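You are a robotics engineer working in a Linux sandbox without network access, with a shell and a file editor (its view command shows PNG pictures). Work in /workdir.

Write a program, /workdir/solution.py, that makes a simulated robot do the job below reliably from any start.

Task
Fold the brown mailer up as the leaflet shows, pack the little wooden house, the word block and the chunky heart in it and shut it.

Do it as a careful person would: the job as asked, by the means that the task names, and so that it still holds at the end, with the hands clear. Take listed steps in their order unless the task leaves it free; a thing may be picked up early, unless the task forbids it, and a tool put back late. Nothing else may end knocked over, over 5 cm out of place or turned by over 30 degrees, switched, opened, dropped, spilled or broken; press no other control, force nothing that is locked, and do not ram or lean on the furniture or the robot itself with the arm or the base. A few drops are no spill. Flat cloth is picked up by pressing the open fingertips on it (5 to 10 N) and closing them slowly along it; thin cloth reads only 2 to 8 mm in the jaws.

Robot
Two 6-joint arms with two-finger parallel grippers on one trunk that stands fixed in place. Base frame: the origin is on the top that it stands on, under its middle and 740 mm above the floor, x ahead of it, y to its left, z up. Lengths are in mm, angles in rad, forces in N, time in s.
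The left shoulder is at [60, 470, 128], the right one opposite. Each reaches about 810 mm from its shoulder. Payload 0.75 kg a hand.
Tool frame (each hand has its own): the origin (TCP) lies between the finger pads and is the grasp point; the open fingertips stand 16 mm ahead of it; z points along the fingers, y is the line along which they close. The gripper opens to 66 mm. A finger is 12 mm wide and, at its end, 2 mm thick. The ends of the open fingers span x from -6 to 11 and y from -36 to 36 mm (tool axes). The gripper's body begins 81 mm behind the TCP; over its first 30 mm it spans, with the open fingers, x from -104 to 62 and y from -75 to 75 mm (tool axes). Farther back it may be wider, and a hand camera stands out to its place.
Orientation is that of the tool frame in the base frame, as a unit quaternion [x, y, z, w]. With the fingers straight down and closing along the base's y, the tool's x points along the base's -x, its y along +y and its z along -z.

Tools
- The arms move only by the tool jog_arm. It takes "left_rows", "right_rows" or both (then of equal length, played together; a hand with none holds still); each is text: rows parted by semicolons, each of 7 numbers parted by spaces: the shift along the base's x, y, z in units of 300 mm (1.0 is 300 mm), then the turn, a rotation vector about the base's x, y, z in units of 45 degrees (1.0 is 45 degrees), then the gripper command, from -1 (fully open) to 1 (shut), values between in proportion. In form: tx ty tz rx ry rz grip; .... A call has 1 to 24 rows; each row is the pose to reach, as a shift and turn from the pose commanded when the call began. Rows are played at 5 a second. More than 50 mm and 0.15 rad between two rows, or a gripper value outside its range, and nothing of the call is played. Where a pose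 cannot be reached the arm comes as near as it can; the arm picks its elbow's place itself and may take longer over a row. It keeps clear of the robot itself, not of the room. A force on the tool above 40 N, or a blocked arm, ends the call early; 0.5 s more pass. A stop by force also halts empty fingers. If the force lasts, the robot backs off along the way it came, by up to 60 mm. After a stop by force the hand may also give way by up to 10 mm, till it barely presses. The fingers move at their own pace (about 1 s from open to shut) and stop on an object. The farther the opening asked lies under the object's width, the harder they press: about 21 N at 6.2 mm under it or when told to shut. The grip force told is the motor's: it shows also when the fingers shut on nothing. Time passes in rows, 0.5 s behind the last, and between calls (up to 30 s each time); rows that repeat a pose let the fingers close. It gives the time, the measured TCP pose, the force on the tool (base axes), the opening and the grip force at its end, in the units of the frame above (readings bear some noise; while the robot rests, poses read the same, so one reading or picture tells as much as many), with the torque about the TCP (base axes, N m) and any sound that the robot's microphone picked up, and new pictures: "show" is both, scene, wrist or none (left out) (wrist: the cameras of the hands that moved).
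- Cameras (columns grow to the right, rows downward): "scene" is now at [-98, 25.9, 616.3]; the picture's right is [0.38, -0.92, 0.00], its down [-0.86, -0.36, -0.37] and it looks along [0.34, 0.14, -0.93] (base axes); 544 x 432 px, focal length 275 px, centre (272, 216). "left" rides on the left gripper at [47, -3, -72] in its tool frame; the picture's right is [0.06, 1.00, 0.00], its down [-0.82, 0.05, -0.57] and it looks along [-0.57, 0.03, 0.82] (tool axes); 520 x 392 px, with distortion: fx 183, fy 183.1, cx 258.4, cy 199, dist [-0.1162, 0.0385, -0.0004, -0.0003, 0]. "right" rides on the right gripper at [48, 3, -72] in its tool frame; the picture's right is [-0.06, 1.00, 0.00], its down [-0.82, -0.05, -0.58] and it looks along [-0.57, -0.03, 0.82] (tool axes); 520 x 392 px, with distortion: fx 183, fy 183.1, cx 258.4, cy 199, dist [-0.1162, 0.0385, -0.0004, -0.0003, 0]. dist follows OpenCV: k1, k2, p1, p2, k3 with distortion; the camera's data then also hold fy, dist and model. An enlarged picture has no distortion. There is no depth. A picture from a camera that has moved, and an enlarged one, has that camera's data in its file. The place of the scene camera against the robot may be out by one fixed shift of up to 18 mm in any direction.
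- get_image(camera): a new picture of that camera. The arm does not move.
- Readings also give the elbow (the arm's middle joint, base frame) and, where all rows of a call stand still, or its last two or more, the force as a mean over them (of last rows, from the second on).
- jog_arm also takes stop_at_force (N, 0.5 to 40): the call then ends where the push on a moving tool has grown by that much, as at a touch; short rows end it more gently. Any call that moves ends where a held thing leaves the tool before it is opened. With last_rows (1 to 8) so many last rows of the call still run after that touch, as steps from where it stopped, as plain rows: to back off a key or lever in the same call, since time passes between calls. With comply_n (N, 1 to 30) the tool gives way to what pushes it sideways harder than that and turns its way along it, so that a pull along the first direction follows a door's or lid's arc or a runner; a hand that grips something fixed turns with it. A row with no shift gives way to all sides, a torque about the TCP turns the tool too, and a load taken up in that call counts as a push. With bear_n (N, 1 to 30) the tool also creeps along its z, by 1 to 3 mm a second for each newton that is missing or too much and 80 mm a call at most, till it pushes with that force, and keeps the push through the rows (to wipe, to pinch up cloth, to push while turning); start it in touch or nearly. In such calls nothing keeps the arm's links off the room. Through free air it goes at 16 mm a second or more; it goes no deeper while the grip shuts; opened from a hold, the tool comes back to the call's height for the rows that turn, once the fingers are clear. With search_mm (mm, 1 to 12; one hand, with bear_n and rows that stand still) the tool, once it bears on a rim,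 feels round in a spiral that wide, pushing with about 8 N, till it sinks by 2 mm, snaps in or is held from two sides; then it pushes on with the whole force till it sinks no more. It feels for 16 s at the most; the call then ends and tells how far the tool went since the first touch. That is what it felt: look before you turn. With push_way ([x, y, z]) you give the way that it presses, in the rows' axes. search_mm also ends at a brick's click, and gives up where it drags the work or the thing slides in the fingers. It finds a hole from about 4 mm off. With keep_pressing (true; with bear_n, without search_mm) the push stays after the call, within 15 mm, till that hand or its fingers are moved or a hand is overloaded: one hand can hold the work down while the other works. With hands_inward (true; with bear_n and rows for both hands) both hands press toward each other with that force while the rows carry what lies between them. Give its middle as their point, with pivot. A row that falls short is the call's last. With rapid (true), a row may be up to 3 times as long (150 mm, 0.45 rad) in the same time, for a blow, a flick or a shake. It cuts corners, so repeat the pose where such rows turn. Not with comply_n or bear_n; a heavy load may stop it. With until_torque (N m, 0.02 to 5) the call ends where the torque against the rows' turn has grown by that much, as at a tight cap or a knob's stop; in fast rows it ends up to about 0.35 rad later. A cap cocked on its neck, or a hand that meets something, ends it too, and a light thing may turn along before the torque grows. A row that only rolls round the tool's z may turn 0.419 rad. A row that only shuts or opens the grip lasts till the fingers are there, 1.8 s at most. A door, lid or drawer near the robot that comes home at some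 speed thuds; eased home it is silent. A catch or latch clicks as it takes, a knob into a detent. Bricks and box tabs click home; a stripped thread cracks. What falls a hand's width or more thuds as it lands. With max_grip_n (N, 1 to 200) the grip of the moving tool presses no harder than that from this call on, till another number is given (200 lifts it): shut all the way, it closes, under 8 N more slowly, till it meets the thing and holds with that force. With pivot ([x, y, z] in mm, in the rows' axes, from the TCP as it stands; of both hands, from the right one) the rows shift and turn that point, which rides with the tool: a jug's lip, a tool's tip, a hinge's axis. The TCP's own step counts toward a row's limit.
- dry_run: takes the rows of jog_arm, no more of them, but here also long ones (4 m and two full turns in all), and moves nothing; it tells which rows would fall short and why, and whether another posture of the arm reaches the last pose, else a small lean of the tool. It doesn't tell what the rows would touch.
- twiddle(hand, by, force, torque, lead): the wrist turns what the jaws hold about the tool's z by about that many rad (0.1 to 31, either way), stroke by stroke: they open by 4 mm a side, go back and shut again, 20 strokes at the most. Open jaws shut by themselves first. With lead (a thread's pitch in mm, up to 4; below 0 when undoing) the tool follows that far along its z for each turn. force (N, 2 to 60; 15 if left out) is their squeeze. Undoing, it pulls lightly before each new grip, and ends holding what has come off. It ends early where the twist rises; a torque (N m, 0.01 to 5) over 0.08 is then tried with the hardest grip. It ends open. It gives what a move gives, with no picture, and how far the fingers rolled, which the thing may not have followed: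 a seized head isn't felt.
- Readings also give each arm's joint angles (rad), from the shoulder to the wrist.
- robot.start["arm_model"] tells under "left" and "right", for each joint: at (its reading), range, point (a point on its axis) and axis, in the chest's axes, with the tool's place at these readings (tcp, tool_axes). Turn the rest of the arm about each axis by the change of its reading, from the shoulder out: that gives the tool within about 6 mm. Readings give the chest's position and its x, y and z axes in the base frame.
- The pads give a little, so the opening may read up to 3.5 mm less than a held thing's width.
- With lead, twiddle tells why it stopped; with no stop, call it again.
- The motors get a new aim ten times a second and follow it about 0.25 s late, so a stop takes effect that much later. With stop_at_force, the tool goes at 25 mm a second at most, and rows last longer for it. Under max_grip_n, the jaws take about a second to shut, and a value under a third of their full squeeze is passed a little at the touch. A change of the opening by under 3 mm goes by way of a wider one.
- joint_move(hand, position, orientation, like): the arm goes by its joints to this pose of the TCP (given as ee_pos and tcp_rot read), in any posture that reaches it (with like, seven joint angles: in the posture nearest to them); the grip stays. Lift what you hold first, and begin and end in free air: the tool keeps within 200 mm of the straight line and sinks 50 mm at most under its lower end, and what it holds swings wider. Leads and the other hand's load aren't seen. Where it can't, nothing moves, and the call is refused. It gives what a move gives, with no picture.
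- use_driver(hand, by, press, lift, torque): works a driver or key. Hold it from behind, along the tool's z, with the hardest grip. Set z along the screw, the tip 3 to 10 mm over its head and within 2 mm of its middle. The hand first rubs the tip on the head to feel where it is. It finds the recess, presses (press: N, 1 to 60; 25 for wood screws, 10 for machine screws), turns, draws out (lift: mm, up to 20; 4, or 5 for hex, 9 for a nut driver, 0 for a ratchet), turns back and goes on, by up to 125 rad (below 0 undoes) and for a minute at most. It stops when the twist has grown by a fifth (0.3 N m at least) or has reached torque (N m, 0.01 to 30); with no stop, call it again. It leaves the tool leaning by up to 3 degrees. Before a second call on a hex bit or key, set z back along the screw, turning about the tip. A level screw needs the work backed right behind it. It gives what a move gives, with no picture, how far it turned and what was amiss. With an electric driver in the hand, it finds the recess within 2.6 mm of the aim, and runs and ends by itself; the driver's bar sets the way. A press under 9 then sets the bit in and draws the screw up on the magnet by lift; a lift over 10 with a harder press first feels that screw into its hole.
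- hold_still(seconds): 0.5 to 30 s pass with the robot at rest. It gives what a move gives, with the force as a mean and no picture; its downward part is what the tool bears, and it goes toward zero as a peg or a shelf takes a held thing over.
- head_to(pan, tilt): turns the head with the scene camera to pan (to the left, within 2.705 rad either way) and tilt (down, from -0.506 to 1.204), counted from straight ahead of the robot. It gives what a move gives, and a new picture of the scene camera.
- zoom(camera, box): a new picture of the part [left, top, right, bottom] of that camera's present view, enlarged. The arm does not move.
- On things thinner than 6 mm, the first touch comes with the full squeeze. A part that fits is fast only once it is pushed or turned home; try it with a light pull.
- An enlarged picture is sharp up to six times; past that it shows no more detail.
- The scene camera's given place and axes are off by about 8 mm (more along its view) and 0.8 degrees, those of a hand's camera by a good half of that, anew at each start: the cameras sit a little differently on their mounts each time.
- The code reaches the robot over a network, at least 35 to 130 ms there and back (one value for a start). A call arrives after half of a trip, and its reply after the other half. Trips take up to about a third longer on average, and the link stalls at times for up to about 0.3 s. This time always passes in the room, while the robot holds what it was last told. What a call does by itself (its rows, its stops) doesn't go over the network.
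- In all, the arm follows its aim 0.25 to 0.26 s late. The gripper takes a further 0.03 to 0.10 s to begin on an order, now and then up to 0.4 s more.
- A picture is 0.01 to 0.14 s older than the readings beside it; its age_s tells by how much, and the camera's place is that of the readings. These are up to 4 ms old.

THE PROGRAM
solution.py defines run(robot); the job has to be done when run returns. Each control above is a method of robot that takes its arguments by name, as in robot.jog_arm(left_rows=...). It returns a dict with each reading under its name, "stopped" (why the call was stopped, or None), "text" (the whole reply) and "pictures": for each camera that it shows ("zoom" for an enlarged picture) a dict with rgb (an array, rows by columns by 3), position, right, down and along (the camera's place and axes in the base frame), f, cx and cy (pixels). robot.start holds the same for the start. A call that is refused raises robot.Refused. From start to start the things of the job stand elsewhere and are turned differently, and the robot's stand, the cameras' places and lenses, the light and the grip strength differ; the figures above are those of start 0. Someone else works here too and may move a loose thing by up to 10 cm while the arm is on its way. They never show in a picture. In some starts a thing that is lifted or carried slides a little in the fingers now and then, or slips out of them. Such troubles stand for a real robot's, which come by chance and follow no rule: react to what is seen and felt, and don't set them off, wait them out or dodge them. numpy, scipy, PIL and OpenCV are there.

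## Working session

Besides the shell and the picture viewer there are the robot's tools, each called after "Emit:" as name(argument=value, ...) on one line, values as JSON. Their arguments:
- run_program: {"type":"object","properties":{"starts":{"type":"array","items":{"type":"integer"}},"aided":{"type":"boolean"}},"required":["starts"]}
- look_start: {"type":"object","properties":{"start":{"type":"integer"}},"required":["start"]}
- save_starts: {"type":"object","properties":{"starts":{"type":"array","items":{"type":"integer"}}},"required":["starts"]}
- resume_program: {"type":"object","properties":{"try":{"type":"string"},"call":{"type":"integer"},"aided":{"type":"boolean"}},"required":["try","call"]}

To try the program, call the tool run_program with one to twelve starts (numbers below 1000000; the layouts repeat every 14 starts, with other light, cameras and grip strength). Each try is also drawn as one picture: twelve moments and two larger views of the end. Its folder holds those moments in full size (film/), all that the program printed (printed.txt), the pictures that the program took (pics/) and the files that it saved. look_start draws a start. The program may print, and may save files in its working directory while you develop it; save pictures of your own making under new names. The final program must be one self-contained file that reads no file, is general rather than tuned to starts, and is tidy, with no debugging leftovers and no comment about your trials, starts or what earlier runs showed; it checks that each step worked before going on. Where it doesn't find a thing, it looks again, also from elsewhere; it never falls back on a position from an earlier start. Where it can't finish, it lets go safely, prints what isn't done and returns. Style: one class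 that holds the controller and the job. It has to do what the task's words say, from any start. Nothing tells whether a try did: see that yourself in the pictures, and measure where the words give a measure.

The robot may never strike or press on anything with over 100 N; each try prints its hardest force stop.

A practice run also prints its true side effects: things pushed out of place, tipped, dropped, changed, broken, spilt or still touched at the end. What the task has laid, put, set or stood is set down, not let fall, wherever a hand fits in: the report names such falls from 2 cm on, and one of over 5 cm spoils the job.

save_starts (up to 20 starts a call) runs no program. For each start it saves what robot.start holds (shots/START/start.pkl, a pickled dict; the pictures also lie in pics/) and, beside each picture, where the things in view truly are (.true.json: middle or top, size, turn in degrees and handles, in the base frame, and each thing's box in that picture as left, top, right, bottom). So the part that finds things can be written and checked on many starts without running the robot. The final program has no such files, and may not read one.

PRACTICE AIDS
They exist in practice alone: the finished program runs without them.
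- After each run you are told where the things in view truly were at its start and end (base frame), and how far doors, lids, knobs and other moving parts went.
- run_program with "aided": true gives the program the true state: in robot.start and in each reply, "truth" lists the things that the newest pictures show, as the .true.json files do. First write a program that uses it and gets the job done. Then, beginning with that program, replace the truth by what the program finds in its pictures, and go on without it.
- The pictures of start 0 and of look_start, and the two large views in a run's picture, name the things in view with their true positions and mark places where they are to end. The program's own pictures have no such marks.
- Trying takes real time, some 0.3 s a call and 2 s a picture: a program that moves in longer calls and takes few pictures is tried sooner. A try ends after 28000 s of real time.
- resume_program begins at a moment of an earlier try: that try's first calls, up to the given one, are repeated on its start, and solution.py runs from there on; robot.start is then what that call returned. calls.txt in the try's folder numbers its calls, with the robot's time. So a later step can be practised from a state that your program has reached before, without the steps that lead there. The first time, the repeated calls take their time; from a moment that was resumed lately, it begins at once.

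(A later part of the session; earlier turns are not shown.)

```bash
cd /workdir; ls; wc -l src/*.py
```

```text
an.py
an2.py
base.py
cal0.py
e.py
e2.py
e_.py
ed.py
fit0.py
fit_013_start1.pkl
fit_013_start15.pkl
fr0.py
fr1.py
geo.py
k1.txt
k2.txt
kin.py
last.sh
lay.py
lg.sh
lk.py
mk.sh
mont.py
o0.txt
o1.txt
opt.py
opt2.py
ov.py
pics
pl.py
rect.py
rs.py
runs
shots
solution.py
src
src_bak_053
src_bak_054
src_bak_058
src_bak_059
src_bak_061
start0
t.py
t2.py
t3.py
t4.py
tr.py
trk.py
v
why.py
   112 src/dev.py
   248 src/p0.py
   244 src/p1.py
   207 src/p2.py
   171 src/p2b.py
    84 src/p2c.py
   515 src/p3.py
   106 src/p4.py
   166 src/p5.py
   147 src/p6.py
     3 src/x.py
  2003 total
```

```bash
cd /workdir; cat src/p0.py src/p1.py
```

```text
"""Folds the brown mailer, packs the three things in it and shuts it.

Lengths are in mm. Poses are 4 x 4 matrices. A hand's pose has the tool's axes and lies midway
between the ends of the fingers. The mailer's frame lies under the middle of its floor, with
y towards the lid. Its panels are described on the flat blank, and their angles are in degrees.
"""
import collections
import contextlib
import copy
import itertools
import math
import re

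import cv2
import numpy as np
from scipy.ndimage import gaussian_filter, map_coordinates, maximum_filter
from scipy.optimize import least_squares
from scipy.spatial.distance import cdist

HANDS = {'left': 1, 'right': -1}
JOINTS = [0, 1, 3, 4, 5, 6]
JOINT_PLAY = np.array([2.8, 8.5, 7.5, 3, 4.5, 2.8]) / 1e3
JOINT_PLAY_BY_LOAD = np.array([0, 10, 0, 0, 0, 0]) / 1e6
JOINT_SAG_BY_LOAD = np.array([0, 25, 12, 85, 70, 0]) / 1e6
JOINT_STIFFNESS = np.array([80, 400, 350, 30, 55, 15]) * 1e3
HAND_BOXES = np.array([((-26, 26), (-32, 32), (-97, -66)), ((-20, 20), (-75, 75), (-127, -97)), ((35, 62), (-14, 14), (-101, -76)),
                       ((-104, -60), (-22, 22), (-151, -101)), ((-32, 32), (-32, 32), (-240, -127))], float)
HAND_RIM = np.array([point for box in HAND_BOXES for axis in range(3) for point in itertools.product(
    *(np.linspace(low, high, 2 + int(high - low) // 20) if i == axis else (low, high) for i, (low, high) in enumerate(box)))])
MAST_LEAN = np.array([-0.15, 0.0])
MAST_RADIUS = 35
FINGER_END = 16
JAW = 66
CARD = 3
EASY = 1.1
UP = np.array([0.0, 0.0, 1.0])
SIDES = (1, -1)
FRONT, BACK = -1, 1
FRONT_WALL, BACK_WALL = ('wall', FRONT), ('wall', BACK)


def vec(*values):
    return np.array(values, float)


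def unit(v):
    v = np.asarray(v, float)
    return v / np.linalg.norm(v, axis=-1, keepdims=True)


def rigid(point=(0, 0, 0), rotvec=(0, 0, 0)):
    pose = np.eye(4)
    pose[:3, :3] = cv2.Rodrigues(np.asarray(rotvec, float))[0]
    pose[:3, 3] = point
    return pose


def turn(axis, angle, point=(0, 0, 0)):
    pose = rigid(rotvec=np.asarray(axis) * angle)
    pose[:3, 3] = point - pose[:3, :3] @ point
    return pose


def apply(pose, points):
    return np.asarray(points, float) @ pose[:3, :3].T + pose[:3, 3]


def between(start, end):
    """The shift and the rotation vector that lead from one pose to another."""
    rotation = end[:3, :3] @ start[:3, :3].T
    angle = math.acos(np.clip((np.trace(rotation) - 1) / 2, -1, 1))
    skew = (rotation - rotation.T)[[2, 0, 1], [1, 2, 0]] / 2
    rotvec = skew / np.sinc(angle / np.pi) if angle < 3 else cv2.Rodrigues(rotation)[0].ravel()
    return np.r_[end[:3, 3] - start[:3, 3], rotvec]


def distance(start, end):
    """How far apart two poses of a hand are, with the turn counted at its body."""
    return np.linalg.norm(between(start, end) * np.repeat([1, 100], 3))


def steps_between(start, end, count):
    """Evenly spaced poses that lead on from one pose to another."""
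    change = between(start, end)
    return [shifted(start, change[:3] * i / count, change[3:] * i / count) for i in range(1, count + 1)]


def shifted(pose, shift, rotvec=(0, 0, 0)):
    result = rigid(rotvec=rotvec) @ pose
    result[:3, 3] = pose[:3, 3] + shift
    return result


def heading(pose):
    return math.atan2(pose[1, 0], pose[0, 0])


def tool(point, along, closing):
    """The pose of a hand whose fingers point along one direction and close along another."""
    z = unit(along)
    y = unit(closing - z * (z @ closing))
    return np.vstack([np.column_stack([np.cross(y, z), y, z, point]), [0, 0, 0, 1]])


def project(camera, points):
    local = (points - camera['position']) @ np.array([camera[k] for k in ('right', 'down', 'along')]).T
    x, y = np.moveaxis(local[..., :2] / np.maximum(local[..., 2:], 1), -1, 0)
    k1, k2, p1, p2, k3 = camera.get('dist', np.zeros(5))
    r2 = np.minimum(x * x + y * y, 9)
    k = 1 + r2 * (k1 + r2 * (k2 + r2 * k3))
    return np.stack([camera['cx'] + camera['f'] * (x * k + 2 * p1 * x * y + p2 * (r2 + 2 * x * x)),
                     camera['cy'] + camera.get('fy', camera['f']) * (y * k + p1 * (r2 + 2 * y * y) + 2 * p2 * x * y)], -1)


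def carried(camera, motion):
    """The camera after a rigid motion."""
    axes = {k: motion[:3, :3] @ camera[k] for k in ('right', 'down', 'along')}
    return {**camera, **axes, 'position': apply(motion, camera['position'])}


def peak(profiles, steps, span):
    """Where each profile has its highest peak, near ones preferred, and how high that is."""
    best = np.clip((profiles * np.exp(-0.5 * (steps / span) ** 2)).argmax(1), 1, len(steps) - 2)
    before, height, after = (profiles[np.arange(len(best)), best + k] for k in (-1, 0, 1))
    fraction = np.clip(0.5 * (before - after) / (before - 2 * height + after - 1e-9), -1, 1)
    return steps[best] + (steps[1] - steps[0]) * fraction, height


def convex(points):
    """The convex figure round some points: the outward normals of its sides and how far out these lie."""
    hull = cv2.convexHull(np.float32(points))[:, 0].astype(float)
    normals = unit(np.roll(hull, -1, 0) - hull)[:, ::-1] * (1, -1)
    return normals, (normals * hull).sum(1)


def outside(figure, points):
    """How far points lie outside a convex figure, seen from above."""
    return (points[..., :2] @ figure[0].T - figure[1]).max(-1)


def mirrored(half):
    return half + [(-x, y) for x, y in half[::-1]]


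def blank_panels():
    """Each panel's parent, a point on its crease, the way out from the crease and its outline."""
    def band(x0, y0, x1, y1):
        return [(x0, -y0), (x1, -y1), (x1, y1), (x0, y0)]

    wall = [(87.4, 52.5), (87.4, 109.7)]
    notch = [(10.8, 109.7), (9.4, 104.2), (5.4, 100.2), (1, 98.8)]
    ear = [(87.4, 55.7), (131.5, 55.7), (135.4, 59.6), (135.4, 91.8), (111, 106), (87.4, 107.5)]
    wing = [(79.5, 112.5), (87, 113.5), (103, 122), (114, 135), (126.7, 156), (126.7, 187.5), (79.5, 204)]
    panels = {
        'floor': (None, (0, 0), (0, 0), band(-90.7, 52.5, 90.7, 52.5)),
        ('wall', FRONT): ('floor', (0, -52.5), (0, -1), [(x, -y) for x, y in mirrored(wall + notch)]),
        ('wall', BACK): ('floor', (0, 52.5), (0, 1), mirrored(wall)),
        'lid': (('wall', BACK), (0, 109.7), (0, 1), mirrored([(79.5, 109.7), (79.5, 210.8)])),
        'tuck': ('lid', (0, 210.8), (0, 1),
                 mirrored([(74.3, 210.8), (74.3, 238), (71, 250), (62.5, 258.3), (51, 261.4)]))}
    for s in SIDES:
        for name, parent, x, outline in (
                (('outer', s), 'floor', 90.7, band(90.7, 54.2, 147.8, 54.2)),
                (('top', s), ('outer', s), 147.8, band(147.8, 49.8, 154.4, 49.8)),
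                (('inner', s), ('top', s), 154.4, band(154.4, 49.4, 208.8, 47)),
                (('ear', s, FRONT), ('wall', FRONT), 87.4, [(x, -y) for x, y in ear]),
                (('ear', s, BACK), ('wall', BACK), 87.4, ear),
                (('wing', s), 'lid', 79.5, wing)):
            panels[name] = (parent, (s * x, 0), (s, 0), [(s * x, y) for x, y in outline])
    result = {}
    for name, (parent, crease, out, outline) in panels.items():
        outline = np.array(outline, float)
        if cv2.contourArea(outline.astype(np.float32), True) < 0:
            outline = outline[::-1]
        result[name] = {'parent': parent, 'crease': vec(*crease, CARD / 2), 'out': vec(*out, 0), 'outline': outline,
                        'axis': np.cross(vec(*out, 0), UP), 'figure': convex(outline)}
    return result


PANELS = blank_panels()


def flap(side, outer, roll):
    """The angles of a side flap's three creases."""
    return {('outer', side): outer, ('top', side): roll / 2, ('inner', side): roll / 2}


def contains(outline, points):
    """Which of the points lie in a polygon."""
    a, b = outline, np.roll(outline, -1, 0)
    x, y = points[:, :1], points[:, 1:2]
    crosses = (a[:, 1] > y) != (b[:, 1] > y)
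    return (crosses & (x < a[:, 0] + (y - a[:, 1]) * (b[:, 0] - a[:, 0]) / (b[:, 1] - a[:, 1] + 1e-9))).sum(1) % 2 == 1


def blank_edges(step=4):
    """Points along the cut edges of the flat blank: panel, point, outward normal, is it a crease."""
    slots = [np.array([(81.5, 16.5), (81.5, 38.6), (86.2, 38.6), (86.2, 16.5)])[::sx * sy] * (sx, sy)
             for sx in SIDES for sy in SIDES]
    rings = [(name, panel['outline']) for name, panel in PANELS.items()] + [('floor', slot) for slot in slots]
    names, points, normals = [], [], []
    for name, ring in rings:
        for a, b in zip(ring, np.roll(ring, -1, 0)):
            length = np.linalg.norm(b - a)
            count = int(length / step) if length > 6 else 0
            for t in (np.arange(count) + 0.5) / max(count, 1):
                names.append(list(PANELS).index(name))
                points.append([*(a + (b - a) * t), CARD])
                normals.append([(b - a)[1] / length, (a - b)[0] / length, 0])
    names, points, normals = np.array(names), np.array(points), np.array(normals)
    beyond = (points + 0.3 * normals)[:, :2]
    joined = np.any([contains(p['outline'], beyond) & (names != i) for i, p in enumerate(PANELS.values())], 0)
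    return names, points, normals, joined, (normals * np.array([p['out'] for p in PANELS.values()])[names]).sum(1) < -0.99


def blank_points(step=14):
    """Points all over the flat blank and along its edges: panel and point."""
    grid = np.array(list(itertools.product(np.arange(-210, 210, step), np.arange(-110, 262, step))), float)
    parts = [np.vstack([grid[contains(panel['outline'], grid)], panel['outline'], EDGE_POINT[EDGE_PANEL == i][::2, :2]])
             for i, panel in enumerate(PANELS.values())]
    return np.repeat(range(len(parts)), [len(part) for part in parts]), np.insert(np.vstack(parts), 2, CARD / 2, 1)


EDGE_PANEL, EDGE_POINT, EDGE_NORMAL, EDGE_JOINED, EDGE_CREASE = blank_edges()
CARD_PANEL, CARD_POINT = blank_points()

# The things to pack, seen from above and gripped along x: the outline, dark marks, the mix of red, green
# and blue in which each stands out, and its place in the mailer.
THING_HEIGHT = 16
LIKENESS = 0.62
THINGS = {
    'little wooden house': {
        'outline': np.array(mirrored([(19, -28), (19, 9.5), (0.5, 28)])),
        'marks': [mirrored([(5, -26.5), (5, -9)]), mirrored([(6, 1), (6, 13)])], 'colour': vec(0.2, -0.4, 0.8), 'sides': 0.15, 'slot': vec(-48, 11)},
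    'word block': {
        'outline': np.array(mirrored([(17, -30), (17, 18), (8.5, 30)])),
        'marks': [], 'colour': vec(-0.7, 0, 0.7), 'sides': 0.8, 'slot': vec(50, 11)},
    'chunky heart': {
        'outline': np.array(mirrored([(0.5, -22.5), (21.5, 1), (25, 10), (21.3, 19), (12.3, 22.5), (4.6, 20), (0.5, 14)]))[:, ::-1],
        'marks': [], 'colour': vec(1, -1.7, 0.7), 'sides': 0.8, 'slot': vec(2, -3)}}
TRAY_FLOOR = 5
TRAY_TOP = 22


class Failed(Exception):
    """A step of the job could not be done."""


class MailerJob:
    """The controller of the two arms, what they know of the mailer, and the job."""

    def __init__(self, robot):
        self.robot = robot
        self.reply = robot.start
        self.model = {h: self.read_model(robot.start['arm_model'][h]) for h in HANDS}
        self.offset = {h: np.zeros(6) for h in HANDS}
        self.mount = {h: np.zeros(6) for h in (*HANDS, 'scene')}
        self.bias = {h: np.zeros(6) for h in HANDS}
        self.slack = {h: np.zeros(6) for h in HANDS}
        self.aim = {h: self.joints(h) for h in HANDS}
        self.wanted = dict(self.aim)
        self.opening = {h: JAW for h in HANDS}
        self.view = robot.start['pictures']['scene']
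        self.place = np.eye(4)
        self.angles = {name: 0.0 for name in PANELS}
        self.tray = self.tray_middle = self.void = self.leaflet = None
        self.busy = []
        self.trail = {h: [] for h in HANDS}
        self.pinch = {}
        self.hardest = 0
        self.highest = collections.Counter()
        self.tries = collections.Counter()

    # Kinematics

    def read_model(self, model):
        chest = vec(*self.reply['chest position'])
        end = tool(chest + model['tcp'], model['tool_axes'][2], vec(*model['tool_axes'][1]))
        return {'at': np.array(model['at'])[JOINTS], 'range': np.array(model['range'])[JOINTS],
                'point': np.array(model['point'])[JOINTS] + chest, 'axis': unit(np.array(model['axis'])[JOINTS]),
                'end': end @ rigid((0, 0, FINGER_END))}

    def forward(self, hand, q):
        """The hand's pose, the Jacobian and the joints' places."""
        model, pose, axes, points = self.model[hand], np.eye(4), [], []
        for axis, point, angle in zip(model['axis'], model['point'], q - model['at']):
            axes.append(pose[:3, :3] @ axis)
            points.append(apply(pose, point))
            pose = pose @ turn(axis, angle, point)
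        pose, axes, points = pose @ model['end'], np.array(axes), np.array(points)
        return pose, np.vstack([np.cross(axes, pose[:3, 3] - points).T, axes.T]), points

    def inverse(self, hand, pose, q):
        weight = vec(1, 1, 1, 200, 200, 200)
        for _ in range(60):
            now, jacobian, _ = self.forward(hand, q)
            error, jacobian = between(now, pose) * weight, jacobian * weight[:, None]
            if np.linalg.norm(error) < 0.05:
                break
            step = np.linalg.solve(jacobian.T @ jacobian + 25 * np.eye(6), jacobian.T @ error)
            q = q + step * min(1, 0.3 / np.abs(step).max())
        return q

    def posture(self, hand, poses):
        """How awkward a path is at best (over 1: not to be tried), and the joint angles that it begins with."""
        wrist = apply(poses[0], (0, 0, -216)) - self.model[hand]['point'][1]
        q = self.inverse(hand, poses[0], vec(-math.atan2(wrist[1], wrist[0]), 0, 1.6, 0, 1, 0))
        flipped = self.inverse(hand, poses[0], q * vec(1, 1, 1, 1, -1, 1) + vec(0, 0, 0, np.pi, 0, np.pi))
        starts = (np.array([q, flipped]) + np.pi) % (2 * np.pi) - np.pi
        return min(((self.strain(hand, poses, q), q) for q in starts), key=lambda choice: choice[0])

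    def strain(self, hand, poses, q):
        """Grows near the joints' ends, with a straight wrist or elbow, near the mast and with the elbow far out."""
        limits, bend, worst = self.model[hand]['range'], np.sign(q[4]), 0
        for pose in poses:
            q = self.inverse(hand, pose, q)
            now, _, points = self.forward(hand, q)
            body = apply(pose, HAND_RIM)
            mast = np.linalg.norm(body[:, :2] - np.outer(body[:, 2], MAST_LEAN), axis=1)
            margins = (np.minimum(q - limits[:, 0], limits[:, 1] - q).min() / 0.1, bend * q[4] / 0.15, q[2] / 0.35,
                       (mast.min() - MAST_RADIUS) / 20)
            worst = max(worst, 1 / max(min(margins), 1e-3), np.abs(between(now, pose)[:3]).max(),
                        (abs(points[2, 1]) - 490) / 30)
        return worst + (abs(q[3]) + abs(q[5])) / 50

    # Readings

    def read_pose(self, hand):
        x, y, z, w = self.reply[hand + '_tcp_rot']
        size = math.hypot(x, y, z)
        rotvec = vec(x, y, z) / max(size, 1e-9) * 2 * math.atan2(size, w)
        return rigid(self.reply[hand + '_ee_pos'], rotvec) @ rigid((0, 0, FINGER_END))

    def joints(self, hand):
        return self.inverse(hand, self.read_pose(hand), np.array(self.reply[hand + '_joint angles'])[JOINTS])

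    def pose(self, hand):
        """Where the hand truly is."""
        return self.forward(hand, self.joints(hand) + self.offset[hand])[0]

    def goal(self, hand):
        """Where the hand was last sent."""
        return self.forward(hand, self.wanted[hand] + self.offset[hand])[0]

    def force(self, hand):
        return vec(*self.reply[hand + '_ft_force'])

    def width(self, hand):
        return self.reply[hand + '_width']

    # Motion

    def move(self, hand, path, step=20, free=True, push=None, openings=None):
        """Leads a hand through a pose or a list of them, and its fingers through the openings.

        The joints' play is taken up in advance. A push is a force that the hand is to exert.
        """
        path = path if isinstance(path, list) else [path]
        poses, widths = [self.goal(hand)], [self.opening[hand]]
        for target, width in zip(path, widths * len(path) if openings is None else openings):
            change = between(poses[-1], target)
            count = max(1, math.ceil(max(np.linalg.norm(change[:3]) / step, np.linalg.norm(change[3:]) / 0.1)))
            poses += steps_between(poses[-1], target, count)
            widths += list(np.linspace(widths[-1], width, count + 1)[1:])
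            trail = self.trail[hand]
            passed = next((i for i, (pose, _) in enumerate(trail) if distance(pose, target) < 5), len(trail))
            trail[passed:] = [(target, width)]
        self.follow({hand: np.column_stack([self.lead(hand, poses[1:], free, push), widths[1:]])})
        if free:
            self.bias[hand] += 0.6 * (self.wanted[hand] - self.joints(hand))

    def command(self, hand, aim=None, opening=None):
        """A joint command and an opening, by default the present ones."""
        return np.r_[self.aim[hand] if aim is None else aim, self.opening[hand] if opening is None else opening]

    def rows_needed(self, hand, start, end):
        change = (end - start)[:6]
        largest = np.abs(change).max()
        rates = np.array([self.forward(hand, q[:6])[1] @ change for q in np.linspace(start, end, 2 + int(largest / 0.3))])
        speed, spin = np.linalg.norm(rates.reshape(-1, 2, 3), axis=2).max(0)
        return 1 + int(max(speed / 42, spin / 0.135, largest / 0.14))

    def follow(self, commands, restarts=6):
        """Plays lists of commands together, in rows that are short enough.

        Card that gives way between the fingers ends a call early. The hands then go on from where they are.
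        """
        rows = [{hand: self.command(hand) for hand in commands}]
        for ends in zip(*commands.values()):
            starts, ends = rows[-1], dict(zip(commands, ends))
            count = max(self.rows_needed(hand, starts[hand], ends[hand]) for hand in commands)
            rows += [{hand: starts[hand] + (ends[hand] - starts[hand]) * (i + 1) / count for hand in commands} for i in range(count)]
        for first in range(1, len(rows), 24):
            self.play({hand: [row[hand] for row in rows[first:first + 24]] for hand in commands})
            early = re.search(r'row (\d+).*left the tool', self.reply['stopped'] or '')
            if early and restarts:
                held = {hand: self.command(hand) for hand in self.busy}
                rest = [{**held, **row} for row in rows[first + int(early[1]) - 1:]]
                self.aim = {hand: self.joints(hand) for hand in HANDS}
                return self.follow({hand: [row[hand] for row in rest] for hand in rest[0]}, restarts - 1)
            self.check_stop(commands)

    def lead(self, hand, poses, free, push):
        """The joint commands that bring the hand to these poses."""
        aims, before = [], self.joints(hand) if free else self.wanted[hand]
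        for pose in poses:
            q = self.inverse(hand, pose, self.wanted[hand] + self.offset[hand]) - self.offset[hand]
            aims.append(self.allow_for(hand, q, q - before, push(pose) if callable(push) else push))
            before = q
        return aims

    def allow_for(self, hand, q, change, push=None):
        """The command under which the joints come to rest at q, for all their sag and play."""
        pose, jacobian, points = self.forward(hand, q)
        weights = ((points[1] + points[2]) / 2, (points[2] + points[4]) / 2, apply(pose, (0, 0, -130)))
        load = np.array([sum(np.cross(UP, weight - points[i]) @ jacobian[3:, i] for weight in weights[i // 2:])
                         for i in range(6)])
        self.slack[hand] = np.clip(self.slack[hand] + change / 0.005, -1, 1)
        self.wanted[hand] = q
        aim = q + self.bias[hand] - JOINT_SAG_BY_LOAD * load + (JOINT_PLAY + JOINT_PLAY_BY_LOAD * abs(load)) * self.slack[hand]
        return aim if push is None else aim + jacobian[:3].T @ push / JOINT_STIFFNESS

    def play(self, aims):
        """Plays one call. Each row holds a joint command and an opening."""
        rows, scale = {}, np.repeat([300, np.pi / 4], 3)
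        for hand, path in aims.items():
            start, *ends = (self.forward(hand, q[:6])[0] @ rigid((0, 0, -FINGER_END)) for q in [self.aim[hand], *path])
            rows[hand + '_rows'] = ';'.join(' '.join(f'{v:.5f}' for v in (*between(start, end) / scale, 1 - 2 * q[6] / JAW))
                                            for end, q in zip(ends, path))
            self.aim[hand], self.opening[hand] = path[-1][:6], path[-1][6]
        self.reply = self.robot.jog_arm(**rows)

    def check_stop(self, hands):
        """After a stop the robot's command is the measured pose again, and the step is over."""
        if self.reply['stopped'] or any(words in self.reply['text'] for words in ('out of reach', 'stopped in')):
            for hand in HANDS if self.reply['stopped'] else hands:
                self.aim[hand] = self.wanted[hand] = self.joints(hand)
                self.slack[hand] = np.zeros(6)
            raise Failed(self.reply['stopped'] or 'a pose was out of reach')

    def settle(self, hand, within=1.5):
        """Corrects a free hand until it is where it was sent."""
        for _ in range(3):
            if np.linalg.norm(between(self.pose(hand), self.goal(hand))[:3]) > within:
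                self.move(hand, self.goal(hand))

    def swing_to(self, hand, q):
        """Takes a hand through free air by its joints. The wrist passes its straight pose at the parking place only."""
        q, before = q - self.offset[hand], self.wanted[hand]
        self.bias[hand] = np.zeros(6)
        if q[4] * before[4] < 0:
            relay = self.relay(hand, q if q[4] < 0 else before)
            first, second = (np.r_[relay[:4], math.copysign(relay[4], end[4]), relay[5]] for end in (before, q))
            self.follow({hand: [self.command(hand, first)]})
            self.wanted[hand] = first
            self.send(hand, second)
            before = second
        self.follow({hand: [self.command(hand, self.allow_for(hand, q, q - before))]})

    def relay(self, hand, q):
        """The joint angles at the parking place from which a hand can swing to q."""
        parking = self.parking(hand)
        return parking if q[4] > 0 else np.r_[parking[:3], q[3], -0.35, q[5]]

    def send(self, hand, aim):
        """Gives a joint command outright, where rows only tell the change."""
        target = self.forward(hand, aim)[0] @ rigid((0, 0, -FINGER_END))
        rotvec = between(np.eye(4), target)[3:]
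        angle = np.linalg.norm(rotvec)
        try:
            self.reply = self.robot.joint_move(
                hand=hand, position=target[:3, 3].tolist(), like=np.insert(aim, 2, 0).tolist(),
                orientation=[*(rotvec / angle * math.sin(angle / 2)).tolist(), math.cos(angle / 2)])
        except self.robot.Refused as refusal:
            self.wanted[hand] = self.joints(hand)
            raise Failed(f'the {hand} arm could not swing round') from refusal
        self.aim[hand] = aim
        self.check_stop([hand])

    def grip(self, hand, opening):
        """Moves the fingers alone. Whatever ends that call early does no harm."""
        with contextlib.suppress(Failed):
            self.follow({hand: [self.command(hand, opening=opening)] * 2})

    def parking(self, hand):
        side = HANDS[hand]
        return self.posture(hand, [tool(vec(270, side * 370, 200), vec(0, 0, -1), vec(0.45 * side, 1, 0))])[1]

    def park(self, hand):
        self.swing_to(hand, self.parking(hand))
        self.send(hand, self.aim[hand])
        self.busy = [other for other in self.busy if other != hand]
```

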